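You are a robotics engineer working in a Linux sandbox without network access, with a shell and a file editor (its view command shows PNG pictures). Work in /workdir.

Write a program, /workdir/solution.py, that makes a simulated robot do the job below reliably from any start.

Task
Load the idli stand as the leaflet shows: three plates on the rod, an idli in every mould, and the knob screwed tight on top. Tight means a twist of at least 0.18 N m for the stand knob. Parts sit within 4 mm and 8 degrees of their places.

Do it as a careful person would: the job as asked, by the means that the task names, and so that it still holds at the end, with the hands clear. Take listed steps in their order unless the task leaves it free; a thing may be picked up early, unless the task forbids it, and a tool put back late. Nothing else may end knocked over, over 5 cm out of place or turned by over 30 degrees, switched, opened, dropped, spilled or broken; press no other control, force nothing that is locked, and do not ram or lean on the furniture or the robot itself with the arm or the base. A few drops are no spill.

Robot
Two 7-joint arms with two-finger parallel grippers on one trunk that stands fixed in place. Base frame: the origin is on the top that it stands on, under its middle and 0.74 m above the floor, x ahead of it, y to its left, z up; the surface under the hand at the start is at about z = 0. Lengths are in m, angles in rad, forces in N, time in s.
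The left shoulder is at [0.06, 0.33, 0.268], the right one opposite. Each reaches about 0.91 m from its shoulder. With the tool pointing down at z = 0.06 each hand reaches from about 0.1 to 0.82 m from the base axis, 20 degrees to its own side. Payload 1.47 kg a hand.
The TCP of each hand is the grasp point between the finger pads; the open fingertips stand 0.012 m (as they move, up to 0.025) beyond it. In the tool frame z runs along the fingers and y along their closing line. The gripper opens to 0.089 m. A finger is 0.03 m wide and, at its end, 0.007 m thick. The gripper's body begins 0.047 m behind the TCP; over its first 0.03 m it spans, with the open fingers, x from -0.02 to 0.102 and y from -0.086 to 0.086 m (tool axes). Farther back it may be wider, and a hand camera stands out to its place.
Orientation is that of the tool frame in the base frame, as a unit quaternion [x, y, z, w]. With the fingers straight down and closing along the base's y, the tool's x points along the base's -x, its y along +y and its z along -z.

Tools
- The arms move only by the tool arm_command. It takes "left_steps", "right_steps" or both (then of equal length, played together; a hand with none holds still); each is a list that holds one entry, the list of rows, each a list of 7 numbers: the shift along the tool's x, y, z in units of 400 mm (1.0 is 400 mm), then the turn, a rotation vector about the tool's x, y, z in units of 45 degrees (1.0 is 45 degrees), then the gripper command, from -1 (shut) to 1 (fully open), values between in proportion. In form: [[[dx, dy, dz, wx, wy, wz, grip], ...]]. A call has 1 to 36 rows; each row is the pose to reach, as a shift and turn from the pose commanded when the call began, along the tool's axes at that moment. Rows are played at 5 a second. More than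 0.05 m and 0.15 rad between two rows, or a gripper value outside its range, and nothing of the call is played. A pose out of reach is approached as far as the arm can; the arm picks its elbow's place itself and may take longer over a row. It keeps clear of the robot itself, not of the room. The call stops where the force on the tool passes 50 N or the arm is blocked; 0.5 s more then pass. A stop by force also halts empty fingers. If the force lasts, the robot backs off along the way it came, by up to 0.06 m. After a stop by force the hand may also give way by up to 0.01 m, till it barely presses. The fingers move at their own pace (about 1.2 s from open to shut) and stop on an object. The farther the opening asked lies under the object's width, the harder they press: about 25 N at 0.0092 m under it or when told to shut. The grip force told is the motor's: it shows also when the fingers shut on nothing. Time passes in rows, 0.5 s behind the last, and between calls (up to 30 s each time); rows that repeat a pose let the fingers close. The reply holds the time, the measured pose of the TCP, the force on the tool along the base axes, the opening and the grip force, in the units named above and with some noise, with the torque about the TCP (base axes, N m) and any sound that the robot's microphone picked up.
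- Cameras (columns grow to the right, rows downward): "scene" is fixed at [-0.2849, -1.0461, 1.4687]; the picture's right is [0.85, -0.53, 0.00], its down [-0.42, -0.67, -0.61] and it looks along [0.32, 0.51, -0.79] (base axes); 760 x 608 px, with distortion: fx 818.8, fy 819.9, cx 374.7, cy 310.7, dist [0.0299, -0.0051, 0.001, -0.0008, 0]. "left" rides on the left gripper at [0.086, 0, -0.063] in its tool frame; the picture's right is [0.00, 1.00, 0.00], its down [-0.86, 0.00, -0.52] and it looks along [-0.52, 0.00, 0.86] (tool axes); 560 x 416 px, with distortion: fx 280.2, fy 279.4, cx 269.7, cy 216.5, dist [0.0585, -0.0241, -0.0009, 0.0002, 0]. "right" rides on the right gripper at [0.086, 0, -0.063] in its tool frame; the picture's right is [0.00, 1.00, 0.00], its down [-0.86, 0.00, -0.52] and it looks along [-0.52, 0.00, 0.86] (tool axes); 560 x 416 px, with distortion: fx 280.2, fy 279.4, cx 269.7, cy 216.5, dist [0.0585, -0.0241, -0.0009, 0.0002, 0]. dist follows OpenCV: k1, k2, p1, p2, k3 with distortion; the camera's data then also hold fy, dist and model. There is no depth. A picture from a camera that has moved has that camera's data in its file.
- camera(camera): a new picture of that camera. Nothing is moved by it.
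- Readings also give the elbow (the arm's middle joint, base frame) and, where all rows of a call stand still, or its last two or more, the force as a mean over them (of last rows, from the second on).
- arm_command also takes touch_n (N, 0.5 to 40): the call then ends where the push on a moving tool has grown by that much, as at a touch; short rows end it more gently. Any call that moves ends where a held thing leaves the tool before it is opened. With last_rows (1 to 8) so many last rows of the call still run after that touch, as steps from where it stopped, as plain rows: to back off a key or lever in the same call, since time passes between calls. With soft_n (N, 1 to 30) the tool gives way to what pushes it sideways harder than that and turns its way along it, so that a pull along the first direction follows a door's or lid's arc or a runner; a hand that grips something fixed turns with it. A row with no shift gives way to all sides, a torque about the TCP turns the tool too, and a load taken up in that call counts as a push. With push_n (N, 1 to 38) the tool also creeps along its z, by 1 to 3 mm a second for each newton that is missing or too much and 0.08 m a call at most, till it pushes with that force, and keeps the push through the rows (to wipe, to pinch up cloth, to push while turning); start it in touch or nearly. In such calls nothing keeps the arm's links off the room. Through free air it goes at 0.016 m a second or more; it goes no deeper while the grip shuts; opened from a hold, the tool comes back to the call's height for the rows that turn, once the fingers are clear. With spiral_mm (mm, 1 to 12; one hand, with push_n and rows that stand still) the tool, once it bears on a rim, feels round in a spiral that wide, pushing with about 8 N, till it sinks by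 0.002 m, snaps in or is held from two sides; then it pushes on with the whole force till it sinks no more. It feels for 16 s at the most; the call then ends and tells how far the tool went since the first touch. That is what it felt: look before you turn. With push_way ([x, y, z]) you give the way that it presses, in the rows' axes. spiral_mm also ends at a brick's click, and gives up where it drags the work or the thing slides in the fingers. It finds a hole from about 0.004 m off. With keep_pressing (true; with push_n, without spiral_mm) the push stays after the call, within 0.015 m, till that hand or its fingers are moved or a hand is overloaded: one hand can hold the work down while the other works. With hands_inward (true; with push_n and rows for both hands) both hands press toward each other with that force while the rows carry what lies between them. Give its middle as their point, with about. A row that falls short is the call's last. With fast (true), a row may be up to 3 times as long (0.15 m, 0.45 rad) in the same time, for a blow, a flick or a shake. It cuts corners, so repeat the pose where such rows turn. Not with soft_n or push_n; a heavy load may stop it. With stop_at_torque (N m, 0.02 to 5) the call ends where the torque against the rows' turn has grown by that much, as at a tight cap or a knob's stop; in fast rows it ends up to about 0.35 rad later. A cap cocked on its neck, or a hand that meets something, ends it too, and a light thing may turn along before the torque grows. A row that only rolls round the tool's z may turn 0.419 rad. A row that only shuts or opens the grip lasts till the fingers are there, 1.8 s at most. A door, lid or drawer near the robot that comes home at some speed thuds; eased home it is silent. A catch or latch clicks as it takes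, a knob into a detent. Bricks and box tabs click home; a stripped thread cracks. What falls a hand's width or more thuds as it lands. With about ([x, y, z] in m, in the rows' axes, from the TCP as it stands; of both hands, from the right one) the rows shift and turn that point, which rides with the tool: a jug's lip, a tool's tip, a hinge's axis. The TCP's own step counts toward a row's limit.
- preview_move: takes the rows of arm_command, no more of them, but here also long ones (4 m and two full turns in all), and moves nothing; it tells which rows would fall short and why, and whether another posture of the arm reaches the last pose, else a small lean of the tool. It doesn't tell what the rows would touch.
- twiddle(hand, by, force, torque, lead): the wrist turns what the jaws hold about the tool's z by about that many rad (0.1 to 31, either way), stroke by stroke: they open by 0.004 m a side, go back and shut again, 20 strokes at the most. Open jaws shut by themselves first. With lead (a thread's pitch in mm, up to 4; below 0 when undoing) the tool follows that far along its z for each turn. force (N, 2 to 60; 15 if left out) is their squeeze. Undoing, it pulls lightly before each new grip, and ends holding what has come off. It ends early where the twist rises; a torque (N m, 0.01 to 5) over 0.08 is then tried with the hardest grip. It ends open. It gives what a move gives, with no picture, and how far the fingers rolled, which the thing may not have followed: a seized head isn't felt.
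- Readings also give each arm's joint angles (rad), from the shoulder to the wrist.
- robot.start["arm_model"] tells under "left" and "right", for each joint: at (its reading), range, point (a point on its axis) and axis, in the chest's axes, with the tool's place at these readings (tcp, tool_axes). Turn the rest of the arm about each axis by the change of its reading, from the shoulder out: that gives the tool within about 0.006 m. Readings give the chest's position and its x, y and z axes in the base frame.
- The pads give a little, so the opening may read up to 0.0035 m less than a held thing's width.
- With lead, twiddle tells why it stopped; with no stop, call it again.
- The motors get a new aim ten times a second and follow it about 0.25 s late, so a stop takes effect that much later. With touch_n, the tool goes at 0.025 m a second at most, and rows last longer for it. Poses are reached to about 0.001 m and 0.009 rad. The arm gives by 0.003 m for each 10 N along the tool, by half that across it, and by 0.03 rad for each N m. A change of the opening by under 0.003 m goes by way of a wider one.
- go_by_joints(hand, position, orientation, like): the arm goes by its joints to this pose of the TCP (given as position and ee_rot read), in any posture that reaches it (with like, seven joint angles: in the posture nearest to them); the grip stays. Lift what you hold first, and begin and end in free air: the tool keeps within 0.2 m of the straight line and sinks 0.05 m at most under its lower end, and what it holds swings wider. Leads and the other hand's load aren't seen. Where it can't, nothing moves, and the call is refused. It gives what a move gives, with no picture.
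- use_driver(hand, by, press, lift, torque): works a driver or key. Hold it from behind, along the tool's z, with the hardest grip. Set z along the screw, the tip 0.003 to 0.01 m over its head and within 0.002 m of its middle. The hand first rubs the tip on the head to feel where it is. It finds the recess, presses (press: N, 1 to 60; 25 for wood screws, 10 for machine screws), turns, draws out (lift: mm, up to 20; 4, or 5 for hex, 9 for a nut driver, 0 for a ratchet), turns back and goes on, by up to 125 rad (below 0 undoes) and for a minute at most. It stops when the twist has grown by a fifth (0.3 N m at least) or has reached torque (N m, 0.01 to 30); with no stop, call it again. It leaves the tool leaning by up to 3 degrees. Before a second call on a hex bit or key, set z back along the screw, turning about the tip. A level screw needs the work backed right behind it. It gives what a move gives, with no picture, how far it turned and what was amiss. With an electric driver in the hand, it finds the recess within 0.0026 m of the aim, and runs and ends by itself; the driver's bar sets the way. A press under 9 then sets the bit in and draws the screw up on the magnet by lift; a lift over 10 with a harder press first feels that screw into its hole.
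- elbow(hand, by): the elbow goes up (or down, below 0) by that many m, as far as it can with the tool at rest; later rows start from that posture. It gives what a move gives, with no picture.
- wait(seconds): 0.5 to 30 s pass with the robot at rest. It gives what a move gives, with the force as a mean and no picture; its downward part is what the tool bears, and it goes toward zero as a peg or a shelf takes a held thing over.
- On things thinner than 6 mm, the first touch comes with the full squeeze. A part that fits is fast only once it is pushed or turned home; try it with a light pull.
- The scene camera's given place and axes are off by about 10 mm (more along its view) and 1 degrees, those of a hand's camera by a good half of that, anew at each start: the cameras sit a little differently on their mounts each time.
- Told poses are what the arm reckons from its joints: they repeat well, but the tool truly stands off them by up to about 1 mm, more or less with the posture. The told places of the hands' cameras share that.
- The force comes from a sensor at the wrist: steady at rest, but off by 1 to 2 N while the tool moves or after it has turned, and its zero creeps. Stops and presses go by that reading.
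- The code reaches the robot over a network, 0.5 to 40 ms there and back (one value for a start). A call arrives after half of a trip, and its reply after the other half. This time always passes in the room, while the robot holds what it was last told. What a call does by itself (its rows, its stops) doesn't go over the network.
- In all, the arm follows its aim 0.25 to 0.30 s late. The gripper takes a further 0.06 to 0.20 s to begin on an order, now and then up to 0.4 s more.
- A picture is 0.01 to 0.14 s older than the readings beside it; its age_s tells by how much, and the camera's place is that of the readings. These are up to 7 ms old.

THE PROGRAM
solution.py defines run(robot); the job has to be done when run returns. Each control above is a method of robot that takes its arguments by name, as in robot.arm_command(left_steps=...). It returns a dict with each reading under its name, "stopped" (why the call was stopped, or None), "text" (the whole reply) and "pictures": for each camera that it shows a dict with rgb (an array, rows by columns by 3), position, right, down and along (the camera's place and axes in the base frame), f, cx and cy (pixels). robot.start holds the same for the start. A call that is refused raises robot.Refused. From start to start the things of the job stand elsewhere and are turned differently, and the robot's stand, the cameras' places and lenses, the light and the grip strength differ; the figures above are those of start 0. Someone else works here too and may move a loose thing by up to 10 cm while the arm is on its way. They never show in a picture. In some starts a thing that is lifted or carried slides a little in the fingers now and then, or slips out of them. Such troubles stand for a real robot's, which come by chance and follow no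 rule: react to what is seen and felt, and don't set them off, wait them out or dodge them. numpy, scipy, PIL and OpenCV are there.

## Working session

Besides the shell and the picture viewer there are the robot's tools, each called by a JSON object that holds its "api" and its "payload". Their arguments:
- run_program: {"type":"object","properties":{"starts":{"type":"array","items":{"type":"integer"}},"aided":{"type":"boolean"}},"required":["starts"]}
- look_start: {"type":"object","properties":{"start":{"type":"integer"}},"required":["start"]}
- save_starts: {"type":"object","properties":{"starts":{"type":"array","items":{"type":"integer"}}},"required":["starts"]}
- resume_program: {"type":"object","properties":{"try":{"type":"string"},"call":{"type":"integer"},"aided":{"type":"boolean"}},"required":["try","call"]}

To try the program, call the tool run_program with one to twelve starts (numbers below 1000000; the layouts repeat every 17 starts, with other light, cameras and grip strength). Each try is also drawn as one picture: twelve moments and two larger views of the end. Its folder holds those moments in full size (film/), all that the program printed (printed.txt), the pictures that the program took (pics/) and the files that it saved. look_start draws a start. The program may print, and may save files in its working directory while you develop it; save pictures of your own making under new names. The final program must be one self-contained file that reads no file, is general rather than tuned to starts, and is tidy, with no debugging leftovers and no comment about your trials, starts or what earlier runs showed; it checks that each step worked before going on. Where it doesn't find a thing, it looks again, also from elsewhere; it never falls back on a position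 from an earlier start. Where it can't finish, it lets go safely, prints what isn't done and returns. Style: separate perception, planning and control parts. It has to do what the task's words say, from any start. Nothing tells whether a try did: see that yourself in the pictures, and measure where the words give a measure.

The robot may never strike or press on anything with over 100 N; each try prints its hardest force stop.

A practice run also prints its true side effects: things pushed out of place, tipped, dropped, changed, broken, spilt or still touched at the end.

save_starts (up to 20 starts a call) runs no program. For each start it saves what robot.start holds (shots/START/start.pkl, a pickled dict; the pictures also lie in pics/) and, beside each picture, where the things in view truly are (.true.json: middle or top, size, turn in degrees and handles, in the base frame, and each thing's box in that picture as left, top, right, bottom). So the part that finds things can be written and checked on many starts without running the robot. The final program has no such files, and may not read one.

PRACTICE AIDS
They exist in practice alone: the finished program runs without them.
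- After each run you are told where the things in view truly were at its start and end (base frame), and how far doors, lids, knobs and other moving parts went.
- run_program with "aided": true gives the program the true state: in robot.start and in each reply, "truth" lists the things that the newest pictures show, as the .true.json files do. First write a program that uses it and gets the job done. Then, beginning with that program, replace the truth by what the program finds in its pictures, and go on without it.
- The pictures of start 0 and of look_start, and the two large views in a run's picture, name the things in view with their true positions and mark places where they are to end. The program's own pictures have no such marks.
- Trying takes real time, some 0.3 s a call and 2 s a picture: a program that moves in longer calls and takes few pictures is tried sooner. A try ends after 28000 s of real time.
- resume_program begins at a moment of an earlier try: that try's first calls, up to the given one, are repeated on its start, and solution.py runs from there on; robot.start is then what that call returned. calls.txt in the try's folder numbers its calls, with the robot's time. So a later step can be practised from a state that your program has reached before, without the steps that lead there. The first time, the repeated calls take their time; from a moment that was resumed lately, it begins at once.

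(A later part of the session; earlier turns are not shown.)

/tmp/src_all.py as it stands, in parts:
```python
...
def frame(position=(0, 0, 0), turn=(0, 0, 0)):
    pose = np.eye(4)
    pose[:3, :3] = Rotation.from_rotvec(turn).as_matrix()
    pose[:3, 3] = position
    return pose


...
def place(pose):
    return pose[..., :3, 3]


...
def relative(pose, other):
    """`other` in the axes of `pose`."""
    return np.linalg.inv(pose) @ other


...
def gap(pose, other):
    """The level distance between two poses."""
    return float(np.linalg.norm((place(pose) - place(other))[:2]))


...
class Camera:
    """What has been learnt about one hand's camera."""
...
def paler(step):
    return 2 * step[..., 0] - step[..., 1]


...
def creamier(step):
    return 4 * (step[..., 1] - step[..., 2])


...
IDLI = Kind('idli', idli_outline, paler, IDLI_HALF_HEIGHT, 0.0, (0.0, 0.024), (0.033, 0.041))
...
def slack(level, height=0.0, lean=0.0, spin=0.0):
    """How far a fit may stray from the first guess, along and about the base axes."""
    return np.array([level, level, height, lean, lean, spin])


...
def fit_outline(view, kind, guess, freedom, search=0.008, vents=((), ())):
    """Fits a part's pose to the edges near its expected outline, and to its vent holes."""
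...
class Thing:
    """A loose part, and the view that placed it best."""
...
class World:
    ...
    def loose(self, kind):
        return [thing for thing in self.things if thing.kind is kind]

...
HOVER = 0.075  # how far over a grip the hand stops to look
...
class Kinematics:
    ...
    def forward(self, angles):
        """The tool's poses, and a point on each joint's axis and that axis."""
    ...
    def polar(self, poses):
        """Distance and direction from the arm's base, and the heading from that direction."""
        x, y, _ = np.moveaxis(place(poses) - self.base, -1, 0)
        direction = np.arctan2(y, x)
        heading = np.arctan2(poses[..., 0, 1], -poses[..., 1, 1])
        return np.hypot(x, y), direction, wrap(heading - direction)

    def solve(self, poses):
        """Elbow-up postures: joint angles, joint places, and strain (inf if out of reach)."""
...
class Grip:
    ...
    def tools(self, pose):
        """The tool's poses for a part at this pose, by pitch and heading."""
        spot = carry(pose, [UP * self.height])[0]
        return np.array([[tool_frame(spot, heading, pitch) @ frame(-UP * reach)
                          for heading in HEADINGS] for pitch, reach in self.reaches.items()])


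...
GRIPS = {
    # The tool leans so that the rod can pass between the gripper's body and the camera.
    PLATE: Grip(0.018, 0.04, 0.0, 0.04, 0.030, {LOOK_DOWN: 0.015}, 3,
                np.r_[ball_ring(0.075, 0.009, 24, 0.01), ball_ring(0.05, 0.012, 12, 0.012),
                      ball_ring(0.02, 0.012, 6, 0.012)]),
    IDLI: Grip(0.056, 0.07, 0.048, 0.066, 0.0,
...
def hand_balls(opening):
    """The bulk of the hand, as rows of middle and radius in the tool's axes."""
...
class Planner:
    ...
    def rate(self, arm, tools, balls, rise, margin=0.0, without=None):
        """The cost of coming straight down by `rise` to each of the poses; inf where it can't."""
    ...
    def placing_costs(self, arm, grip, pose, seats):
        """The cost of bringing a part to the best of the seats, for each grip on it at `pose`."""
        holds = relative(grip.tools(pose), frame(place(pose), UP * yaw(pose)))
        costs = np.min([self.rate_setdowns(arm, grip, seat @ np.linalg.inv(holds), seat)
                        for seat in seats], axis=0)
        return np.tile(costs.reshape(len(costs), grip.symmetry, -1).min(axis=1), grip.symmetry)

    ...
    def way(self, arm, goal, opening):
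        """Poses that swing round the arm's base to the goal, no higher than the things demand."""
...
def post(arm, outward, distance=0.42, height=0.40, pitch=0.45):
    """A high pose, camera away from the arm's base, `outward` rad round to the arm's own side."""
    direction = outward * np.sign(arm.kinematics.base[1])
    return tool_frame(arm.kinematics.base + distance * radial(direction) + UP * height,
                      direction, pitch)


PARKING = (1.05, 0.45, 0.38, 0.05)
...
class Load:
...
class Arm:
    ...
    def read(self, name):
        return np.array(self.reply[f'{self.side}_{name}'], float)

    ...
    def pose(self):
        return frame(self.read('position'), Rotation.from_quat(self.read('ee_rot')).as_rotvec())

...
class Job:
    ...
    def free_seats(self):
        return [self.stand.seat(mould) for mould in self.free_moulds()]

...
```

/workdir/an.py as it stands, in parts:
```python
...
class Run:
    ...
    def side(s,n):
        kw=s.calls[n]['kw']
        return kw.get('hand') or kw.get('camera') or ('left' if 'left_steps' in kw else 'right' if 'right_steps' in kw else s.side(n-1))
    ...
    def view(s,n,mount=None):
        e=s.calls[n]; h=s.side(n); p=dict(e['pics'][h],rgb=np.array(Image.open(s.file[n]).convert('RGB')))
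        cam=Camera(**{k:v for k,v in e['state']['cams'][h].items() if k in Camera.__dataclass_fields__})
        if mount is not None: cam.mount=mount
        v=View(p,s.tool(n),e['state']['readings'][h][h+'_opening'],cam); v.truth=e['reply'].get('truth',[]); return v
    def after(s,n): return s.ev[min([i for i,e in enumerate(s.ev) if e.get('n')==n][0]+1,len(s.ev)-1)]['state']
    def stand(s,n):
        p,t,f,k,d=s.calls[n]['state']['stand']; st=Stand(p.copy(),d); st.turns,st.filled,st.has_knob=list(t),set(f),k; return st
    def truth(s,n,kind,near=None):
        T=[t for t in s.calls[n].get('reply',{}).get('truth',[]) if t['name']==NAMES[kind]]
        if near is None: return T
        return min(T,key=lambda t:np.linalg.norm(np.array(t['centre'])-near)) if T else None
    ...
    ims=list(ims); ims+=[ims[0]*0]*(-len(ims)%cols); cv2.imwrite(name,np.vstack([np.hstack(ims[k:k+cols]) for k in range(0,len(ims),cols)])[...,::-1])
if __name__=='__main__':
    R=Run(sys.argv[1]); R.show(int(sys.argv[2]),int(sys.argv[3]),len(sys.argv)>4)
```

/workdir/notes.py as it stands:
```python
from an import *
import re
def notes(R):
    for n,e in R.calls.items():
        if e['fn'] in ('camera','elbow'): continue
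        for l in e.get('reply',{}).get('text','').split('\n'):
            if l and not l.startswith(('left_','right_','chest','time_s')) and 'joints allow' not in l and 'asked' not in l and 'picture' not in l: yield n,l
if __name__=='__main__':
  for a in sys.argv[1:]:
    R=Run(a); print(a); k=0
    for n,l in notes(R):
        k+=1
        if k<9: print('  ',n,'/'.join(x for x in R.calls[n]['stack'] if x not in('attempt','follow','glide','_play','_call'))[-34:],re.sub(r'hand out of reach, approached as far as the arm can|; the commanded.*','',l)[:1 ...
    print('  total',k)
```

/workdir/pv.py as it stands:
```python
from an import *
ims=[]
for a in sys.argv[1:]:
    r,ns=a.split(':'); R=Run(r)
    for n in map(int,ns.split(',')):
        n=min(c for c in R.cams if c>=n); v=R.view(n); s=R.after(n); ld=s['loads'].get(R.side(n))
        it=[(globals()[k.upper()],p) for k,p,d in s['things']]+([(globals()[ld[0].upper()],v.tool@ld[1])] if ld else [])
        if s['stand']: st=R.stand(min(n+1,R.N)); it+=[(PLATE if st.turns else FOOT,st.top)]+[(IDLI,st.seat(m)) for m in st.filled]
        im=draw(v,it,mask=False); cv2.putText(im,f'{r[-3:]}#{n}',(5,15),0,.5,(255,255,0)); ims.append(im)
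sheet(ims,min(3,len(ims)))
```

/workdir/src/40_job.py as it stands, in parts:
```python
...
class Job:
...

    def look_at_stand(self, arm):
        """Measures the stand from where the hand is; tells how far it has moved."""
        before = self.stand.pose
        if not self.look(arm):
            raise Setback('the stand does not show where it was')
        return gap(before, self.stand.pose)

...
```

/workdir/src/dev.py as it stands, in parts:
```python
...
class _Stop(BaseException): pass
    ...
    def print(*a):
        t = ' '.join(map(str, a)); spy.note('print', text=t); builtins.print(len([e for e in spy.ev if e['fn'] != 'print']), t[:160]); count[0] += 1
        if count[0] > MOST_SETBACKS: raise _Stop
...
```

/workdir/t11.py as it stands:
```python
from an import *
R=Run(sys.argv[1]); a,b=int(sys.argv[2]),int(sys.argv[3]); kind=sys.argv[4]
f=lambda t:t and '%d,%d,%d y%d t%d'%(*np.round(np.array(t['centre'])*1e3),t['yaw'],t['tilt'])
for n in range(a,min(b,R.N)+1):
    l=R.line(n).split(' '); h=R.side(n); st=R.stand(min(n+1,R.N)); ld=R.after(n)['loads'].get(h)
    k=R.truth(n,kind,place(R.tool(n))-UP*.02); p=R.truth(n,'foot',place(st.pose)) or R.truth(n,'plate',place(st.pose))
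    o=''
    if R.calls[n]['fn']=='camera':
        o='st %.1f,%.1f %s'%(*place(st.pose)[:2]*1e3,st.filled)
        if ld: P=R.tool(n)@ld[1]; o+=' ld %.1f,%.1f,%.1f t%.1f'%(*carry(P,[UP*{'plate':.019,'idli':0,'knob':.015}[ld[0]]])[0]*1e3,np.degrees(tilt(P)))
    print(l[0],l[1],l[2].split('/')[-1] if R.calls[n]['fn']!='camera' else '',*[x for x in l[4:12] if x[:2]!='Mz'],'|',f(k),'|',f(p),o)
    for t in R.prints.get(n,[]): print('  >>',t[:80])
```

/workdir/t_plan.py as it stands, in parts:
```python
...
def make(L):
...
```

{"api": "run_program", "payload": {"starts": [104,107,110,111,112,113,114,115], "aided": true}}

```text
start 104: the program ran to its end; ended at 832 s after 436 calls; force stops 0; side effects: none; picture: runs/018_start104/film.png
truly, at the start (base frame, m): idli stand foot middle [0.18, 0.037, 0.072], turned 144.0 degrees; idli plate middle [0.248, 0.24, 0.019], turned -81.0 degrees; frozen idli middle [0.126, -0.2, 0.013], turned -70.0 degrees; frozen idli middle [0.186, -0.328, 0.015], turned 49.0 degrees; frozen idli middle [0.217, -0.418, 0.013], turned -165.0 degrees; idli plate middle [0.556, 0.323, 0.019], turned -147.0 degrees; frozen idli middle [0.381, -0.012, 0.013], turned -44.0 degrees; frozen idli middle [0.267, -0.214, 0.017], turned -90.0 degrees; frozen idli middle [0.33, -0.293, 0.017], turned -87.0 degrees; idli plate middle [0.16, 0.481, 0.019], turned 175.0 degrees; frozen idli middle [0.434, -0.431, 0.013], turned -22.0 degrees; frozen idli middle [0.404, -0.211, 0.017], turned -87.0 degrees; frozen idli middle [0.408, -0.289, 0.017], turned -87.0 degrees; stand knob middle [0.393, 0.084, 0.015], turned 7.0 degrees; idli stand leaflet middle [0.616, -0.101, 0.133], turned -89.0 degrees; steel tray middle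 [0.327, -0.215, 0.005], turned -87.0 degrees
truly, at the end (base frame, m): idli stand foot middle [0.18, 0.04, 0.072], turned 137.0 degrees; idli plate middle [0.18, 0.04, 0.077], turned -163.0 degrees; frozen idli middle [0.214, 0.075, 0.112], turned -65.0 degrees; frozen idli middle [0.135, 0.051, 0.112], turned 162.0 degrees; idli plate middle [0.181, 0.04, 0.039], turned 137.0 degrees; idli plate middle [0.18, 0.04, 0.115], turned 15.0 degrees; frozen idli middle [0.194, -0.005, 0.112], turned -94.0 degrees; stand knob middle [0.18, 0.04, 0.149], turned -24.0 degrees
216 plate 3: the plate has slipped out of the left hand
434 The knob has taken 0.30 N m.
434 The stand is loaded and its knob is tight.

start 107: the program ran to its end; ended at 719 s after 375 calls; force stops 0; side effects: none; picture: runs/018_start107/film.png
truly, at the start (base frame, m): idli stand foot middle [0.318, -0.02, 0.072], turned -90.0 degrees; idli plate middle [0.239, 0.22, 0.019], turned -113.0 degrees; frozen idli middle [0.271, -0.201, 0.017], turned 47.0 degrees; frozen idli middle [0.422, -0.503, 0.013], turned -166.0 degrees; frozen idli middle [0.522, -0.461, 0.013], turned 67.0 degrees; idli plate middle [0.525, 0.184, 0.019], turned -42.0 degrees; frozen idli middle [0.45, -0.008, 0.013], turned 101.0 degrees; frozen idli middle [0.266, -0.501, 0.013], turned -168.0 degrees; frozen idli middle [0.329, -0.362, 0.017], turned 25.0 degrees; idli plate middle [0.406, 0.477, 0.019], turned 89.0 degrees; frozen idli middle [0.446, -0.212, 0.017], turned -90.0 degrees; frozen idli middle [0.424, -0.294, 0.017], turned -76.0 degrees; frozen idli middle [0.459, -0.099, 0.013], turned -52.0 degrees; steel tray middle [0.368, -0.29, 0.005], turned -90.0 degrees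; idli stand leaflet middle [0.66, -0.162, 0.133], turned -93.0 degrees
truly, at the end (base frame, m): idli stand foot middle [0.32, -0.02, 0.072], turned -94.0 degrees; idli plate middle [0.32, -0.019, 0.077], turned -154.0 degrees; frozen idli middle [0.347, 0.019, 0.112], turned 42.0 degrees; frozen idli middle [0.272, -0.016, 0.036], turned -139.0 degrees; idli plate middle [0.32, -0.02, 0.115], turned -94.0 degrees; frozen idli middle [0.341, -0.062, 0.112], turned -82.0 degrees; frozen idli middle [0.3, 0.022, 0.074], turned 50.0 degrees; idli plate middle [0.32, -0.02, 0.039], turned 26.0 degrees; frozen idli middle [0.273, -0.017, 0.112], turned -109.0 degrees; frozen idli middle [0.345, 0.019, 0.036], turned -132.0 degrees; stand knob middle [0.32, -0.02, 0.149], turned 166.0 degrees
374 The knob has taken 0.27 N m.
374 The stand is loaded and its knob is tight.

start 110: the program ran to its end; ended at 713 s after 394 calls; force stops 0; side effects: none; picture: runs/018_start110/film.png
truly, at the start (base frame, m): idli stand foot middle [0.346, -0.044, 0.072], turned 1.0 degrees; idli plate middle [0.226, 0.202, 0.019], turned -175.0 degrees; frozen idli middle [0.116, -0.091, 0.013], turned -9.0 degrees; frozen idli middle [0.458, -0.211, 0.017], turned 51.0 degrees; frozen idli middle [0.171, -0.464, 0.013], turned -20.0 degrees; idli plate middle [0.477, 0.206, 0.019], turned 78.0 degrees; frozen idli middle [0.371, -0.296, 0.017], turned -174.0 degrees; frozen idli middle [0.144, -0.207, 0.013], turned -78.0 degrees; frozen idli middle [0.258, -0.481, 0.013], turned 80.0 degrees; idli plate middle [0.328, 0.434, 0.019], turned 82.0 degrees; frozen idli middle [0.209, -0.11, 0.013], turned -53.0 degrees; frozen idli middle [0.491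, 0.005, 0.013], turned -5.0 degrees; frozen idli middle [0.47, -0.377, 0.017], turned 151.0 degrees; stand knob middle [0.226, -0.014, 0.015], turned -124.0 degrees; steel tray middle [0.368, -0.29, 0.005], turned -90.0 degrees; idli stand leaflet middle [0.655, -0.16, 0.133], turned -94.0 degrees
truly, at the end (base frame, m): idli stand foot middle [0.348, -0.039, 0.072], turned -1.0 degrees; idli plate middle [0.348, -0.039, 0.115], turned 118.0 degrees; frozen idli middle [0.306, -0.061, 0.074], turned 19.0 degrees; frozen idli middle [0.308, -0.013, 0.112], turned 78.0 degrees; frozen idli middle [0.346, -0.086, 0.112], turned 83.0 degrees; idli plate middle [0.348, -0.039, 0.077], turned 58.0 degrees; frozen idli middle [0.347, -0.085, 0.036], turned -86.0 degrees; frozen idli middle [0.39, -0.016, 0.112], turned -94.0 degrees; frozen idli middle [0.349, 0.009, 0.074], turned 153.0 degrees; idli plate middle [0.348, -0.039, 0.039], turned -1.0 degrees; frozen idli middle [0.389, -0.017, 0.036], turned -129.0 degrees; frozen idli middle [0.308, -0.014, 0.036], turned -128.0 degrees; frozen idli middle [0.389, -0.064, 0.074], turned -165.0 degrees; stand knob middle [0.348, -0.039, 0.149], turned 165.0 degrees
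392 The knob has taken 0.26 N m.
392 The stand is loaded and its knob is tight.

start 111: the program ran to its end; ended at 1092 s after 569 calls; force stops 0; side effects: none; picture: runs/018_start111/film.png
truly, at the start (base frame, m): idli stand foot middle [0.242, 0.007, 0.072], turned -97.0 degrees; idli plate middle [0.284, 0.193, 0.019], turned -93.0 degrees; frozen idli middle [0.354, -0.196, 0.017], turned 119.0 degrees; frozen idli middle [0.452, -0.218, 0.017], turned 105.0 degrees; frozen idli middle [0.211, -0.48, 0.013], turned 154.0 degrees; idli plate middle [0.498, 0.18, 0.019], turned -50.0 degrees; frozen idli middle [0.524, -0.31, 0.013], turned -2.0 degrees; frozen idli middle [0.503, -0.092, 0.013], turned -17.0 degrees; frozen idli middle [0.389, -0.449, 0.013], turned 29.0 degrees; idli plate middle [0.268, 0.472, 0.019], turned -158.0 degrees; frozen idli middle [0.174, -0.28, 0.013], turned -99.0 degrees; frozen idli middle [0.514, -0.395, 0.015], turned -2.0 degrees; stand knob middle [0.378, -0.087, 0.015], turned 146.0 degrees; steel tray middle [0.368, -0.29, 0.005], turned -90.0 degrees; idli stand leaflet middle [0.667, -0.163, 0.133], turned -90.0 degrees
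truly, at the end (base frame, m): idli stand foot middle [0.245, 0.008, 0.072], turned -100.0 degrees; idli plate middle [0.245, 0.008, 0.077], turned -41.0 degrees; frozen idli middle [0.229, 0.053, 0.074], turned 160.0 degrees; frozen idli middle [0.276, 0.043, 0.112], turned 130.0 degrees; frozen idli middle [0.276, 0.044, 0.036], turned -80.0 degrees; idli plate middle [0.245, 0.008, 0.115], turned -101.0 degrees; frozen idli middle [0.291, 0.0, 0.074], turned -8.0 degrees; frozen idli middle [0.199, 0.016, 0.036], turned 117.0 degrees; idli plate middle [0.245, 0.008, 0.039], turned 140.0 degrees; frozen idli middle [0.261, -0.035, 0.112], turned -44.0 degrees; frozen idli middle [0.2, 0.017, 0.112], turned 88.0 degrees; stand knob middle [0.245, 0.008, 0.149], turned 134.0 degrees
142 idli 3 of plate 1: the idli has slipped out of the left hand
215 idli 1 of plate 2: the fingers did not shut on the idli
301 plate 3: the plate does not show in the hand
302 plate 3: the plate has slipped out of the right hand
385 idli 3 of plate 3: the fingers did not shut on the idli
439 idli 3 of plate 3: the fingers did not shut on the idli
566 The knob has taken 0.29 N m.
566 The stand is loaded and its knob is tight.

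start 112: the program ran to its end; ended at 657 s after 342 calls; force stops 0; side effects: none; picture: runs/018_start112/film.png
truly, at the start (base frame, m): idli stand foot middle [0.338, -0.04, 0.072], turned -88.0 degrees; idli plate middle [0.269, 0.175, 0.019], turned -108.0 degrees; frozen idli middle [0.29, -0.212, 0.017], turned -90.0 degrees; frozen idli middle [0.178, -0.295, 0.013], turned 155.0 degrees; frozen idli middle [0.184, -0.097, 0.013], turned 124.0 degrees; idli plate middle [0.521, 0.174, 0.019], turned -59.0 degrees; frozen idli middle [0.368, -0.212, 0.017], turned -90.0 degrees; frozen idli middle [0.374, -0.351, 0.017], turned -106.0 degrees; frozen idli middle [0.189, -0.437, 0.013], turned 122.0 degrees; idli plate middle [0.331, 0.433, 0.019], turned -55.0 degrees; frozen idli middle [0.514, -0.264, 0.015], turned 126.0 degrees; frozen idli middle [0.475, -0.082, 0.013], turned -59.0 degrees; frozen idli middle [0.382, -0.468, 0.013], turned 149.0 degrees; stand knob middle [0.213, 0.005, 0.015], turned 159.0 degrees; steel tray middle [0.368, -0.29, 0.005], turned -90.0 degrees; idli stand leaflet middle [0.67, -0.187, 0.133], turned -88.0 degrees
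truly, at the end (base frame, m): idli stand foot middle [0.338, -0.04, 0.072], turned -88.0 degrees; idli plate middle [0.339, -0.039, 0.077], turned -147.0 degrees; frozen idli middle [0.364, -0.079, 0.112], turned -74.0 degrees; frozen idli middle [0.359, 0.003, 0.112], turned -177.0 degrees; frozen idli middle [0.184, -0.097, 0.013], turned 124.0 degrees; idli plate middle [0.338, -0.039, 0.039], turned -88.0 degrees; idli plate middle [0.338, -0.039, 0.115], turned -86.0 degrees; frozen idli middle [0.291, -0.042, 0.036], turned -167.0 degrees; stand knob middle [0.213, 0.005, 0.015], turned 159.0 degrees
263 idli 3 of plate 3: no arm finds a grip on the idli
279 idli 3 of plate 3: no arm finds a grip on the idli
294 idli 3 of plate 3: no arm finds a grip on the idli
310 idli 3 of plate 3: no arm finds a grip on the idli
325 idli 3 of plate 3: no arm finds a grip on the idli
341 idli 3 of plate 3: no arm finds a grip on the idli
341 Not done: idli 3 of plate 3, putting the knob on, tightening the knob.

start 113: the program ran to its end; ended at 312 s after 161 calls; force stops 0; side effects: idli plate0 is still touched; picture: runs/018_start113/film.png
truly, at the start (base frame, m): idli stand foot middle [0.195, 0.149, 0.072], turned 168.0 degrees; idli plate middle [0.273, 0.345, 0.019], turned -102.0 degrees; frozen idli middle [0.39, 0.193, 0.013], turned 92.0 degrees; frozen idli middle [0.185, -0.234, 0.013], turned -16.0 degrees; frozen idli middle [0.209, -0.028, 0.013], turned 19.0 degrees; idli plate middle [0.533, 0.386, 0.019], turned -40.0 degrees; frozen idli middle [0.363, -0.043, 0.017], turned 102.0 degrees; frozen idli middle [0.361, -0.166, 0.017], turned 180.0 degrees; frozen idli middle [0.411, 0.092, 0.013], turned 179.0 degrees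; idli plate middle [0.421, 0.647, 0.019], turned 151.0 degrees; frozen idli middle [0.127, -0.146, 0.013], turned 101.0 degrees; frozen idli middle [0.331, -0.248, 0.013], turned 109.0 degrees; frozen idli middle [0.501, -0.267, 0.013], turned -62.0 degrees; stand knob middle [0.481, 0.167, 0.015], turned -15.0 degrees; steel tray middle [0.368, -0.09, 0.005], turned -90.0 degrees; idli stand leaflet middle [0.662, 0.05, 0.133], turned -90.0 degrees
truly, at the end (base frame, m): idli stand foot middle [0.196, 0.149, 0.072], turned 168.0 degrees; idli plate middle [0.391, 0.255, 0.331], turned 29.0 degrees; frozen idli middle [0.39, 0.193, 0.013], turned 92.0 degrees; frozen idli middle [0.185, -0.234, 0.013], turned -16.0 degrees; frozen idli middle [0.209, -0.028, 0.013], turned 19.0 degrees; idli plate middle [0.533, 0.386, 0.019], turned -40.0 degrees; frozen idli middle [0.206, 0.195, 0.036], turned -18.0 degrees; frozen idli middle [0.361, -0.166, 0.017], turned 180.0 degrees; frozen idli middle [0.151, 0.136, 0.036], turned 120.0 degrees; idli plate middle [0.196, 0.15, 0.039], turned 48.0 degrees; frozen idli middle [0.127, -0.146, 0.013], turned 101.0 degrees; frozen idli middle [0.331, -0.248, 0.013], turned 109.0 degrees; frozen idli middle [0.231, 0.118, 0.036], turned 28.0 degrees; stand knob middle [0.481, 0.167, 0.015], turned -15.0 degrees; idli stand leaflet middle [0.662, 0.05, 0.133], turned -90.0 degrees
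154 plate 2: a move was refused (it found no way there; nothing moved)
155 plate 2: a move was refused (it found no way there; nothing moved)
156 plate 2: a move was refused (it found no way there; nothing moved)
157 plate 2: a move was refused (it found no way there; nothing moved)
158 plate 2: a move was refused (it found no way there; nothing moved)
159 plate 2: a move was refused (it found no way there; nothing moved)
159 Not done: plate 2, idli 1 of plate 2, idli 2 of plate 2, idli 3 of plate 2, plate 3, idli 1 of plate 3, idli 2 of plate 3, idli 3 of plate 3, putting the knob o
160 clearing the hands: a move was refused (it found no way there; nothing moved)
161 clearing the hands: a move was refused (it found no way there; nothing moved)

start 114: the program ran to its end; ended at 710 s after 373 calls; force stops 0; side effects: none; picture: runs/018_start114/film.png
truly, at the start (base frame, m): idli stand foot middle [0.35, -0.135, 0.072], turned 78.0 degrees; idli plate middle [0.231, 0.078, 0.019], turned -21.0 degrees; frozen idli middle [0.486, -0.204, 0.013], turned -101.0 degrees; frozen idli middle [0.286, -0.307, 0.017], turned 92.0 degrees; frozen idli middle [0.258, -0.588, 0.013], turned -73.0 degrees; idli plate middle [0.555, 0.094, 0.019], turned -90.0 degrees; frozen idli middle [0.368, -0.312, 0.017], turned -90.0 degrees; frozen idli middle [0.136, -0.462, 0.013], turned 78.0 degrees; frozen idli middle [0.409, -0.573, 0.013], turned 103.0 degrees; idli plate middle [0.394, 0.323, 0.019], turned 165.0 degrees; frozen idli middle [0.168, -0.264, 0.013], turned -141.0 degrees; frozen idli middle [0.47, -0.367, 0.017], turned -41.0 degrees; frozen idli middle [0.392, -0.468, 0.017], turned 88.0 degrees; stand knob middle [0.481, -0.024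, 0.015], turned 171.0 degrees; steel tray middle [0.368, -0.39, 0.005], turned -90.0 degrees; idli stand leaflet middle [0.663, -0.266, 0.133], turned -88.0 degrees
truly, at the end (base frame, m): idli stand foot middle [0.35, -0.135, 0.072], turned 68.0 degrees; idli plate middle [0.35, -0.135, 0.039], turned -52.0 degrees; frozen idli middle [0.343, -0.088, 0.112], turned 67.0 degrees; frozen idli middle [0.313, -0.164, 0.036], turned 23.0 degrees; idli plate middle [0.35, -0.135, 0.077], turned -113.0 degrees; frozen idli middle [0.314, -0.163, 0.112], turned 157.0 degrees; frozen idli middle [0.306, -0.116, 0.074], turned -177.0 degrees; idli plate middle [0.35, -0.134, 0.115], turned 68.0 degrees; frozen idli middle [0.394, -0.152, 0.112], turned -135.0 degrees; frozen idli middle [0.393, -0.152, 0.036], turned -156.0 degrees; frozen idli middle [0.356, -0.181, 0.074], turned 123.0 degrees; stand knob middle [0.35, -0.135, 0.149], turned 119.0 degrees; star die middle [0.318, 0.84, 0.026], turned -90.0 degrees; parts holder middle [0.358, 0.84, 0.02], turned -90.0 degrees; fine die middle [0.368, 0.965, 0.029], turned -90.0 degrees; die holder middle [0.338, 0.965, 0.009], turned -90.0 degrees
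solution.py:1254: RuntimeWarning: invalid value encountered in subtract
  faults = 100 * cramp.sum() + np.clip(strain - max(4, strain[0], strain[-1]), 0, 20).sum() / 20
371 The knob has taken 0.32 N m.
371 The stand is loaded and its knob is tight.

start 115: the program ran to its end; ended at 813 s after 419 calls; force stops 0; side effects: none; picture: runs/018_start115/film.png
truly, at the start (base frame, m): idli stand foot middle [0.304, 0.052, 0.072], turned -90.0 degrees; idli plate middle [0.282, 0.316, 0.019], turned -4.0 degrees; frozen idli middle [0.125, -0.221, 0.013], turned 160.0 degrees; frozen idli middle [0.336, -0.097, 0.017], turned -26.0 degrees; frozen idli middle [0.29, -0.268, 0.017], turned -90.0 degrees; idli plate middle [0.576, 0.27, 0.019], turned 175.0 degrees; frozen idli middle [0.367, -0.253, 0.017], turned -91.0 degrees; frozen idli middle [0.244, -0.396, 0.013], turned -121.0 degrees; frozen idli middle [0.367, -0.373, 0.013], turned 53.0 degrees; idli plate middle [0.362, 0.55, 0.019], turned 77.0 degrees; frozen idli middle [0.462, -0.255, 0.017], turned -179.0 degrees; frozen idli middle [0.442, 0.032, 0.013], turned 56.0 degrees; frozen idli middle [0.141, -0.038, 0.013], turned 131.0 degrees; stand knob middle [0.26, 0.172, 0.015], turned -13.0 degrees; steel tray middle [0.368, -0.19, 0.005], turned -90.0 degrees; idli stand leaflet middle [0.648, -0.12, 0.133], turned -97.0 degrees
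truly, at the end (base frame, m): idli stand foot middle [0.304, 0.052, 0.072], turned -92.0 degrees; idli plate middle [0.303, 0.052, 0.077], turned -33.0 degrees; frozen idli middle [0.256, 0.053, 0.112], turned 113.0 degrees; frozen idli middle [0.281, 0.095, 0.074], turned -13.0 degrees; frozen idli middle [0.325, 0.011, 0.112], turned -47.0 degrees; idli plate middle [0.303, 0.052, 0.115], turned 147.0 degrees; frozen idli middle [0.329, 0.092, 0.112], turned -47.0 degrees; frozen idli middle [0.327, 0.011, 0.036], turned -159.0 degrees; idli plate middle [0.304, 0.052, 0.039], turned 28.0 degrees; frozen idli middle [0.35, 0.05, 0.074], turned -120.0 degrees; frozen idli middle [0.256, 0.054, 0.036], turned 84.0 degrees; frozen idli middle [0.33, 0.092, 0.036], turned 68.0 degrees; stand knob middle [0.304, 0.052, 0.149], turned -63.0 degrees
88 idli 1 of plate 1: the fingers did not shut on the idli
417 The knob has taken 0.23 N m.
417 The stand is loaded and its knob is tight.
```

```bash
cd /workdir && python3 notes.py 018_start{104,107,110,111,112,113,114,115} | head -30; python3 an.py 018_start113 143 154 j | cut -c1-170; cat >> an.py <<'E'
def job_at(R,n):
    """the program's state just before call n"""
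    class FV:
        tool=None
        def __init__(s,d): s.d=d
        def doubt(s,p): return s.d
    class FR: start=pickle.load(open('shots/0/start.pkl','rb'))
    j=Job(FR); st=R.calls[n]['state']; w=j.world; w.tray,w.leaflet,w.far_edge=st['tray'],st['leaflet'],st['far']; w.stand=R.stand(n)
    w.things=[Thing(globals()[k.upper()],p,FV(d)) for k,p,d in st['things']]
    for a in j.arms:
        a.reply=st['readings'][a.side]; a.camera=Camera(**st['cams'][a.side]); a.parked=gap(a.pose,post(a,*PARKING))<.02; a.asked_opening=a.opening
        if not a.parked: j.active=a
        if a.side in st['loads']: k,h=st['loads'][a.side]; a.load=Load(globals()[k.upper()],h,a.pose@h)
    return j
E
cat > /tmp/a.py <<'E'
from an import *
R=Run('018_start112'); j=job_at(R,264); w=j.world
for t in w.things: print(t.kind.name,place(t.pose),t.doubt)
print(w.stand.filled,w.stand.has_knob,[a.camera.calibrated for a in j.arms],place(j.free_seats()[0]))
for a in j.arms:
    t=w.loose(IDLI)[0]; g=GRIPS[IDLI]
    print(j.planner.placing_costs(a,g,t.pose,j.free_seats()).min(1), j.planner.rate(a,g.tools(t.pose),hand_balls(g.approach),HOVER,without=t).min(1))
E
python3 -c "import sys; sys.path.insert(0,'.'); exec(open('/tmp/a.py').read())"
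```

```text
018_start104
  total 0
018_start107
  total 0
018_start110
  total 0
018_start111
   142 fill_moulds/rise_to heard: thud
   142 fill_moulds/rise_to stopped in row 8 (left hand): the held thing left the tool
   302 recover/empty_hand/rise_to stopped in row 1 (right hand): the held thing left the tool
  total 3
018_start112
  total 0
018_start113
  total 0
018_start114
  total 0
018_start115
  total 0
143 L look/look_at_load PIC
144 L take/travel t290 p278.1,338.5,117.7 h120/-31 o40.0 F2,-0,2 Mz0.14 q2.87,0.46,-2.54,2.78,-0.14,1.13,2.41
145 L take/lower t294 p278.0,339.4,43.1 h120/-31 o40.0 F0,0,-0 Mz0.01 q2.44,0.24,-2.12,2.83,-0.21,0.84,2.54
146 L take/set_fingers t296 p278.0,339.3,43.0 h120/-31 o17.6 F0,0,-0 Mz0.03 q2.44,0.24,-2.10,2.83,-0.23,0.85,2.56
147 L take/rise_to t297 p277.3,339.4,83.1 h120/-31 o17.6 F0,0,-2 Mz0.01 q2.60,0.42,-2.24,2.81,-0.07,1.00,2.39
148 L thread_plate/look_at_load PIC
149 L thread_plate/travel t303 p474.4,278.4,98.6 h-39/-32 o17.6 F1,0,-1 Mz-0.07 q2.26,-0.26,-2.49,2.35,-2.29,-0.39,1.41
150 L thread_plate/travel t306 p392.9,263.2,228.7 h-111/-32 o17.6 F-0,1,-3 Mz0.02 q2.33,-0.33,-2.36,1.89,-2.85,-1.24,1.04
151 L travel/raise_elbow t307 p392.9,263.3,228.6 h-111/-32 o17.6 F-0,0,-2 Mz0.02 q2.67,-0.27,-2.79,1.90,-2.73,-1.28,0.91
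152 L look/look_at_load PIC
153 L unfold/rise_to t309 p393.0,263.4,355.6 h-111/-32 o17.6 F-0,0,-2 Mz0.02 q2.47,-0.21,-2.51,1.61,-2.76,-1.58,1.13
154 L travel/unfold REFUSED it found no way there; nothing moved
   >> plate 2: a move was refused (it found no way there; nothing moved)
knob [ 0.2  -0.08  0.  ] 0.02411635953790133
knob [0.21 0.   0.  ] 0.001597317162505799
idli [ 0.18 -0.1   0.01] 0.0014080457180035502
{0, 2} False [True, True] [ 0.29 -0.04  0.11]
[0.   0.03 0.09 0.09 0.19 0.15] [inf inf inf inf inf inf]
[0.   0.03 0.03 0.06 0.2  0.09] [inf inf inf inf inf inf]
```

```bash
cd /workdir && cat > t15.py <<'E'
from an import *
from itertools import groupby
for name in sys.argv[1:]:
    R=Run(name); o=[]
    for h in ('left','right'):
        seq=[(n,e['reply'][h+'_joint angles']) for n,e in R.calls.items() if h+'_position' in e.get('reply',{}) and R.side(n)==h]
        for j in (2,4):
            for k,g in groupby(seq,key=lambda x:abs(x[1][j])>1.7):
                g=list(g)
                if k: o.append(f'{h[0]}J{j+1}:{g[0][0]}-{g[-1][0]}({max(abs(x[1][j]) for x in g):.1f})')
    print(name,' '.join(o),'unfolds',[n for n,e in R.calls.items() if e['fn']=='go_by_joints'][2:])
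E
python3 t15.py 016_start{102,103,106,109} 018_start{104,107,110,111,112,113,114,115}; python3 an.py 018_start113 136 143 j | cut -c1-170; python3 -c "
from t_plan import *
k=make(0).arms[0].kinematics; print(k.low,k.high)"
```

```text
016_start102 rJ3:239-282(2.5) rJ5:235-236(1.8) unfolds []
016_start103 lJ3:230-240(2.3) lJ5:226-243(3.0) rJ3:47-47(1.7) unfolds []
016_start106 lJ3:181-181(1.8) lJ3:198-223(2.8) lJ3:232-248(2.7) lJ5:170-200(3.1) unfolds []
016_start109 lJ3:46-59(2.7) unfolds []
018_start104  unfolds []
018_start107 lJ3:41-126(2.7) rJ3:212-257(2.9) unfolds []
018_start110  unfolds []
018_start111 lJ3:320-462(3.0) unfolds []
018_start112 rJ3:188-188(1.8) unfolds []
018_start113 lJ3:42-153(2.9) lJ5:149-153(2.8) unfolds [154, 155, 156, 157, 158, 159, 160, 161]
018_start114 lJ3:235-236(2.1) unfolds []
018_start115 lJ3:40-107(2.7) unfolds []
136 R seat_idli/rise_to t269 p206.2,194.2,194.8 h-75/-0 o65.6 F-0,-0,-0 Mz-0.02 q1.26,0.27,0.04,1.79,-0.02,1.07,2.63
137 R inspect/travel t274 p183.9,100.3,206.3 h75/-26 o88.4 F0,0,-0 Mz0.00 q1.51,-0.31,-0.23,2.59,-0.13,0.40,0.08
138 R seat_idli/inspect PIC
139 R park/travel t281 p284.1,-720.6,380.5 h-60/-3 o88.4 F0,0,-0 Mz-0.02 q0.28,-0.34,-1.10,1.74,-0.32,1.52,0.26
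140 R travel/raise_elbow t282 p284.7,-720.1,380.2 h-60/-3 o88.4 F0,0,-0 Mz-0.01 q0.19,-0.29,-1.04,1.74,-0.26,1.50,0.21
141 L fetch/travel t286 p277.1,337.5,117.4 h120/-31 o40.0 F2,-0,2 Mz0.15 q2.22,1.14,-1.85,2.74,0.59,1.32,1.72
142 L travel/raise_elbow t288 p276.8,337.3,117.5 h120/-31 o40.0 F2,0,2 Mz0.17 q2.88,0.46,-2.54,2.78,-0.14,1.14,2.41
143 L look/look_at_load PIC
[-3.05 -2.02 -3.05 -0.05 -3.05 -1.66 -3.05] [3.05 2.06 3.05 3.16 3.05 3.11 3.05]
```

```bash
cd /workdir && cat > /tmp/a.py <<'E'
from an import *
R=Run('018_start113'); j=job_at(R,154); a=j.arms[0]; k=a.kinematics
q0=a.angles; q1=k.solve(post(a,0.0)[None])[0][0]; print(q0,q1)
P=place(k.forward(np.linspace(q0,q1,9))[0]); print(P.T)
for s in [(0.0,0.45,0.42,1.2),(0.0,0.5,0.36,1.0),PARKING]: print(s,k.solve(post(a,*s)[None])[0][0])
j=job_at(R,149); a=j.arms[0]; W=np.array(j.planner.way(a,R.tool(150),0.0)); q,_,c=k.solve(W); print(np.c_[k.polar(W)[0],k.polar(W)[2],place(W)[:,2],q[:,[4,5]],c][::4])
R=Run('018_start112')
for n in R.cams[:20]:
    if any(k=='knob' and p[1,3]<-.05 for k,p,d in R.after(n)['things']): print(n); break
E
python3 -c "import sys; sys.path.insert(0,'.'); exec(open('/tmp/a.py').read())"; python3 t11.py 018_start111 297 303 plate | cut -c1-200;  python3 t11.py 018_start111 139 143 idli | cut -c1-200
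```

```text
[ 2.47 -0.21 -2.51  1.61 -2.76 -1.58  1.13] [ 0.   -0.54  0.    2.21 -0.    1.02  0.  ]
[[0.39 0.47 0.55 0.61 0.64 0.64 0.61 0.55 0.48]
 [0.26 0.2  0.18 0.22 0.3  0.36 0.39 0.38 0.33]
 [0.36 0.38 0.45 0.53 0.58 0.58 0.54 0.48 0.4 ]]
(0.0, 0.45, 0.42, 1.2) [-0.   -0.7   0.    2.74 -0.   -0.11  0.  ]
(0.0, 0.5, 0.36, 1.0) [-0.   -0.44  0.    2.6  -0.   -0.02  0.  ]
(1.05, 0.45, 0.38, 0.05) [-1.05 -0.13  0.    1.76  0.    1.46  0.  ]
[[ 0.22  2.05  0.08 -0.4   1.06  0.25]
 [ 0.3   1.51  0.08 -0.7   0.87  0.74]
 [ 0.36  0.97  0.08 -1.05  0.55  1.71]
 [ 0.41  0.43  0.1  -1.36  0.15  6.65]
 [ 0.42 -0.11  0.1  -0.54 -0.19   inf]
 [ 0.41 -0.65  0.1   1.22  0.34  2.49]
 [ 0.38 -1.19  0.17  0.71  0.88  0.76]
 [ 0.34 -1.74  0.23  0.49  1.35  0.36]]
27
297 R travel p491.4,182.8,118.1 h-15/-31 o39.9 F-1,-0,-0 | 498,180,19 y-50 t0 | 244,6,72 y-97 t0 
298 R lower p491.1,181.7,43.3 h-15/-31 o39.9 F0,0,0 | 498,180,19 y-50 t0 | 244,6,72 y-97 t0 
299 R set_fingers p491.1,181.5,43.4 h-15/-31 o17.1 F-0,-0,1 | 498,181,19 y-50 t0 | 244,6,72 y-97 t0 
300 R rise_to p491.2,182.1,83.5 h-15/-31 o17.5 F0,1,-0 | 497,183,25 y-51 t0 | 244,6,72 y-97 t0 
301 R  | 498,183,26 y-52 t3 | 244,6,72 y-97 t0 st 244.7,6.2 {0, 1, 2} ld 499.0,180.2,59.1 t0.1
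  >> plate 3: the plate does not show in the hand
302 R rise_to p491.1,181.8,82.4 h-15/-31 o0.0 F0,0,1 STOP stopped in | 497,183,19 y-51 t0 | 244,6,72 y-97 t0 
  >> plate 3: the plate has slipped out of the right hand
303 R set_fingers p491.1,182.1,82.8 h-15/-31 o39.9 F-0,0,0 | 497,183,19 y-51 t0 | 244,6,72 y-97 t0 
139 L lower p274.7,47.1,50.2 h-135/0 o70.3 F-0,-0,1 STOP touch | 273,46,36 y-71 t3 | 245,6,72 y-97 t0 
140 L rise_to p274.1,47.3,53.2 h-135/0 o70.3 F-0,0,-0 | 273,46,36 y-71 t4 | 245,6,72 y-97 t0 
141 L set_fingers p274.3,47.1,53.6 h-135/0 o55.5 F-0,0,0 | 273,46,36 y-71 t3 | 245,6,72 y-97 t0 
142 L rise_to p274.3,47.0,195.0 h-135/0 o47.9 F0,0,-0 STOP stopped in | 275,43,36 y-76 t4 | 245,6,72 y-97 t0 
  >> idli 3 of plate 1: the idli has slipped out of the left hand
143 L set_fingers p274.3,47.0,194.9 h-135/0 o60.0 F-0,0,0 | 275,43,36 y-76 t4 | 245,6,72 y-97 t0 
```

```bash
cd /workdir && cat t11.py; python3 t11.py 018_start111 126 135 idli | cut -c1-200; for n in 215 385 439; do python3 t11.py 018_start111 $((n-3)) $n idli | cut -c1-150; done; python3 t11.py 018_start115 85 88 idli | cut -c1-150; python3 pv.py 018_start112:27 018_start111:126,134
```

```text
from an import *
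R=Run(sys.argv[1]); a,b=int(sys.argv[2]),int(sys.argv[3]); kind=sys.argv[4]
f=lambda t:t and '%d,%d,%d y%d t%d'%(*np.round(np.array(t['centre'])*1e3),t['yaw'],t['tilt'])
for n in range(a,min(b,R.N)+1):
    l=R.line(n).split(' '); h=R.side(n); st=R.stand(min(n+1,R.N)); ld=R.after(n)['loads'].get(h)
    k=R.truth(n,kind,place(R.tool(n))-UP*.02); p=R.truth(n,'foot',place(st.pose)) or R.truth(n,'plate',place(st.pose))
    o=''
    if R.calls[n]['fn']=='camera':
        o='st %.1f,%.1f %s'%(*place(st.pose)[:2]*1e3,st.filled)
        if ld: P=R.tool(n)@ld[1]; o+=' ld %.1f,%.1f,%.1f t%.1f'%(*carry(P,[UP*{'plate':.019,'idli':0,'knob':.015}[ld[0]]])[0]*1e3,np.degrees(tilt(P)))
    print(l[0],l[1],l[2].split('/')[-1] if R.calls[n]['fn']!='camera' else '',*[x for x in l[4:12] if x[:2]!='Mz'],'|',f(k),'|',f(p),o)
    for t in R.prints.get(n,[]): print('  >>',t[:80])
126 R seat_idli p273.6,47.3,72.6 h90/12 o55.9 F0,0,0 | 273,44,58 y-71 t0 | 245,6,72 y-97 t0 
127 R  | 273,44,58 y-71 t0 | 245,6,72 y-97 t0 st 245.4,6.7 {1, 2} ld 274.5,41.7,56.9 t0.3
128 R settle p272.9,50.0,65.4 h90/11 o55.9 F-0,0,0 | 273,47,51 y-71 t0 | 245,6,72 y-97 t0 
129 R lower p273.3,49.8,55.7 h90/11 o55.9 F0,-0,0 STOP touch | 273,47,41 y-71 t0 | 245,6,72 y-97 t0 
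130 R set_fingers p273.3,49.8,55.7 h90/11 o65.7 F0,0,0 | 273,46,36 y-71 t4 | 245,6,72 y-97 t0 
131 R rise_to p273.9,49.7,195.2 h90/11 o65.7 F-0,0,-0 | 273,46,36 y-71 t4 | 245,6,72 y-97 t0 
132 R travel p294.7,-7.1,156.1 h165/-26 o88.5 F0,0,-0 | 264,-37,36 y150 t1 | 245,6,72 y-97 t0 
133 R  | 264,-37,36 y150 t1 | 245,6,72 y-97 t0 st 245.8,6.3 {1, 2}
134 R travel p453.6,-514.7,173.8 h9/-10 o88.5 F-0,-0,-0 | 514,-395,15 y-2 t11 | 245,6,72 y-97 t0 
135 R travel p284.4,-720.3,380.8 h-60/-3 o88.5 F-0,0,-0 | 514,-395,15 y-2 t11 | 245,6,72 y-97 t0 
212 R lower p228.9,45.4,112.5 h135/0 o69.9 F0,0,0 | 274,44,36 y-76 t4 | 244,6,72 y-97 t0 
213 R lower p228.8,45.5,97.3 h135/-0 o69.9 F0,-0,-0 | 274,44,36 y-76 t4 | 244,6,72 y-97 t0 
214 R rise_to p228.8,45.4,100.1 h135/-0 o69.9 F0,0,-0 | 274,44,36 y-76 t4 | 244,6,72 y-97 t0 
215 R set_fingers p228.9,45.5,100.0 h135/-0 o47.9 F0,-0,-0 | 274,44,36 y-76 t4 | 244,6,72 y-97 t0 
  >> idli 1 of plate 2: the fingers did not shut on the idli
382 R lower p203.8,11.8,158.4 h150/-0 o69.5 F0,0,0 | 225,51,74 y163 t2 | 244,7,72 y-97 t0 
383 R lower p204.0,11.4,143.5 h150/-0 o69.5 F0,0,-0 | 225,51,74 y163 t2 | 244,7,72 y-97 t0 
384 R rise_to p204.1,11.7,146.9 h150/-0 o69.9 F-0,0,0 | 225,51,74 y163 t2 | 244,7,72 y-97 t0 
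385 R set_fingers p204.1,11.7,146.9 h150/-0 o47.5 F0,-0,0 | 225,51,74 y163 t2 | 244,7,72 y-97 t0 
  >> idli 3 of plate 3: the fingers did not shut on the idli
436 R  | 514,-395,15 y-2 t11 | 244,7,72 y-97 t0 st 246.3,9.7 {0, 2}
437 R travel p510.7,-396.8,104.0 h0/-11 o69.5 F-0,0,-0 | 514,-395,15 y-2 t11 | 244,7,72 y-97 t0 
438 R lower p511.1,-396.8,29.9 h0/-11 o69.5 F0,0,-0 | 588,-456,13 y17 t0 | 244,7,72 y-97 t0 
439 R set_fingers p511.1,-396.8,29.8 h0/-11 o47.5 F0,0,0 | 588,-456,13 y17 t0 | 244,7,72 y-97 t0 
  >> idli 3 of plate 3: the fingers did not shut on the idli
85 R  | 367,-373,13 y53 t0 | 304,53,72 y-90 t0 st 303.9,51.7 set()
86 R travel p366.5,-373.6,101.2 h-15/-0 o69.9 F2,-1,-1 | 367,-373,13 y53 t0 | 304,53,72 y-90 t0 
87 R lower p366.6,-373.3,26.1 h-15/-0 o69.9 F-0,-0,0 | 372,-465,13 y54 t0 | 304,53,72 y-90 t0 
88 R set_fingers p366.5,-373.3,26.1 h-15/-0 o48.0 F0,0,0 | 372,-465,13 y54 t0 | 304,53,72 y-90 t0 
  >> idli 1 of plate 1: the fingers did not shut on the idli
```

View /workdir/v/a.png

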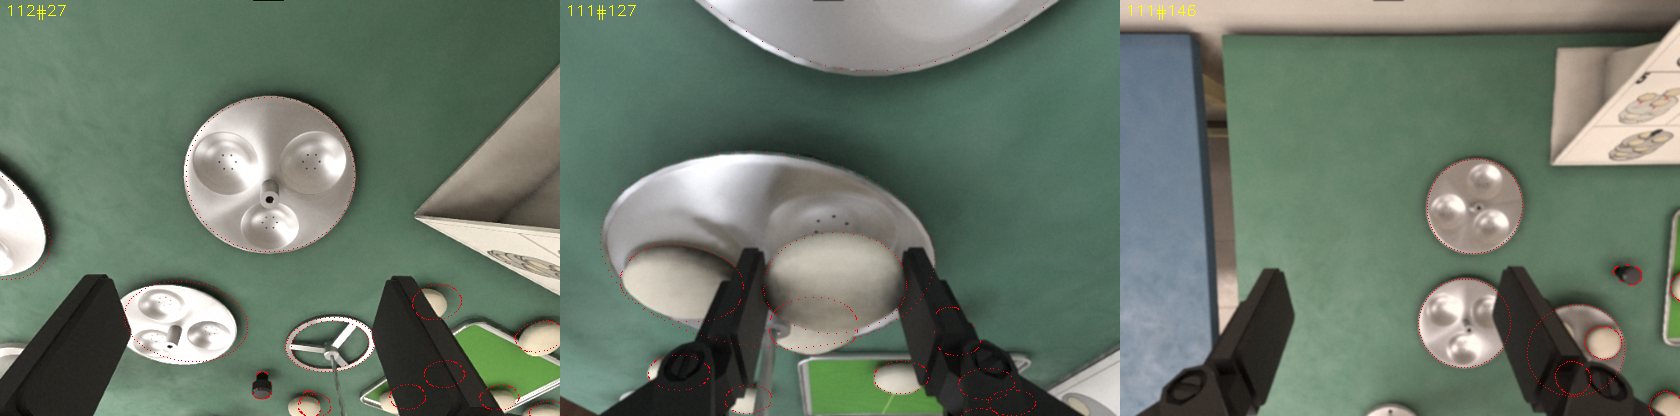

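```bash
cd /workdir && cat > t16.py <<'E'
from an import *
def held(names):
    for name in names:
        R=Run(name)
        for n in R.cams:
            h=R.side(n); ld=R.calls[n]['state']['loads'].get(h)
            if ld and ld[0]=='idli' and 'seat_idli' in R.calls[n]['stack']:
                v=R.view(n); t=R.truth(n,'idli',place(v.tool@ld[1]))
                k=max(m for m in range(n) if m and 'take' in R.calls[m]['stack']); first=R.calls[k+1]['state']['loads'][h][1]
                yield name,n,v,first,ld[1],place(relative(v.tool,frame(t['centre']))),'look_at_stand' not in R.calls[n]['stack']
if __name__=='__main__':
    D=list(held([f'018_start{s}' for s in (104,107,110,111,112,113,114,115)]))
    CS={'diff':different,'max':lambda s:np.maximum(2*(s[...,0]-s[...,1])*1.5,creamier(s)),'r-b':lambda s:3*(s[...,0]-s[...,2]),'norm':lambda s:np.linalg.norm(s,axis=-1)/1.7,'hyp':lambda s:np.hypot(paler(s),np.maximum(creamier(s),0))}
    print('blind',np.std([(place(f)-t)*1e3 for _,_,_,f,_,t,_ in D],0),np.abs([(place(f)-t)*1e3 for _,_,_,f,_,t,_ in D]).max(0))
    for k,c in CS.items():
      for search in (.008,.004):
        K=replace(IDLI,contrast=c); E={0:[],1:[]}; M={0:[],1:[]}; dd=[]
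        for name,n,v,f,hold,t,close in D:
            fit=fit_outline(v,K,v.tool@f,slack(.002,.001),search); p=place(relative(v.tool,fit.pose)); E[close].append((p-t)*1e3); M[close].append(fit.match)
            if close: dd.append((p-last)*1e3)
            last=p
        print(k,search,*[f'| {np.mean(E[i],0)} {np.std(E[i],0)} m{min(M[i]):.2f}' for i in (0,1)],'step',np.std(dd,0),np.abs(dd).max(0))
E
python3 t16.py
```

```text
blind [0.58 0.41 0.55] [1.65 1.15 3.18]
diff 0.008 | [-0.33  0.17  0.44] [0.77 0.92 0.62] m0.28 | [-0.43 -0.06  0.47] [0.66 1.28 0.65] m0.46 step [0.83 1.79 0.5 ] [ 3.58 12.19  1.9 ]
diff 0.004 | [-0.38  0.09  0.47] [0.66 0.62 0.56] m0.34 | [-0.4   0.05  0.49] [0.6  0.65 0.69] m0.38 step [0.58 0.28 0.47] [2.63 1.26 1.8 ]
max 0.008 | [-0.36 -0.02  0.42] [0.54 0.55 0.48] m0.38 | [-0.55  0.29  0.51] [0.71 1.57 0.64] m0.23 step [0.75 1.68 0.37] [2.81 7.65 1.3 ]
max 0.004 | [-0.36 -0.    0.42] [0.51 0.49 0.49] m0.38 | [-0.47  0.16  0.47] [0.59 0.94 0.71] m0.29 step [0.58 1.01 0.39] [2.24 6.06 1.27]
r-b 0.008 | [-0.34 -0.06  0.42] [0.72 1.09 0.54] m0.14 | [-0.67  0.45  0.55] [0.72 1.55 0.64] m0.08 step [0.9  1.68 0.55] [4.18 7.45 2.65]
r-b 0.004 | [-0.38  0.05  0.4 ] [0.55 0.81 0.55] m0.23 | [-0.62  0.13  0.55] [0.59 0.94 0.7 ] m0.23 step [0.57 0.95 0.46] [2.26 4.84 1.6 ]
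norm 0.008 | [-0.38  0.22  0.47] [0.6 1.  0.5] m0.33 | [-0.34 -0.05  0.41] [0.62 1.3  0.64] m0.30 step [0.61 1.51 0.48] [2.92 6.87 1.48]
norm 0.004 | [-0.4   0.12  0.47] [0.62 0.65 0.5 ] m0.39 | [-0.32  0.08  0.41] [0.61 0.67 0.72] m0.32 step [0.56 0.33 0.46] [2.77 1.29 1.48]
hyp 0.008 | [-0.34  0.18  0.42] [0.74 0.92 0.59] m0.31 | [-0.4  -0.03  0.45] [0.64 1.3  0.63] m0.39 step [0.94 1.79 0.66] [ 5.1  11.77  3.1 ]
hyp 0.004 | [-0.37  0.1   0.44] [0.62 0.62 0.54] m0.55 | [-0.37  0.05  0.44] [0.61 0.8  0.8 ] m0.39 step [0.71 0.58 0.59] [3.21 3.21 1.79]
```

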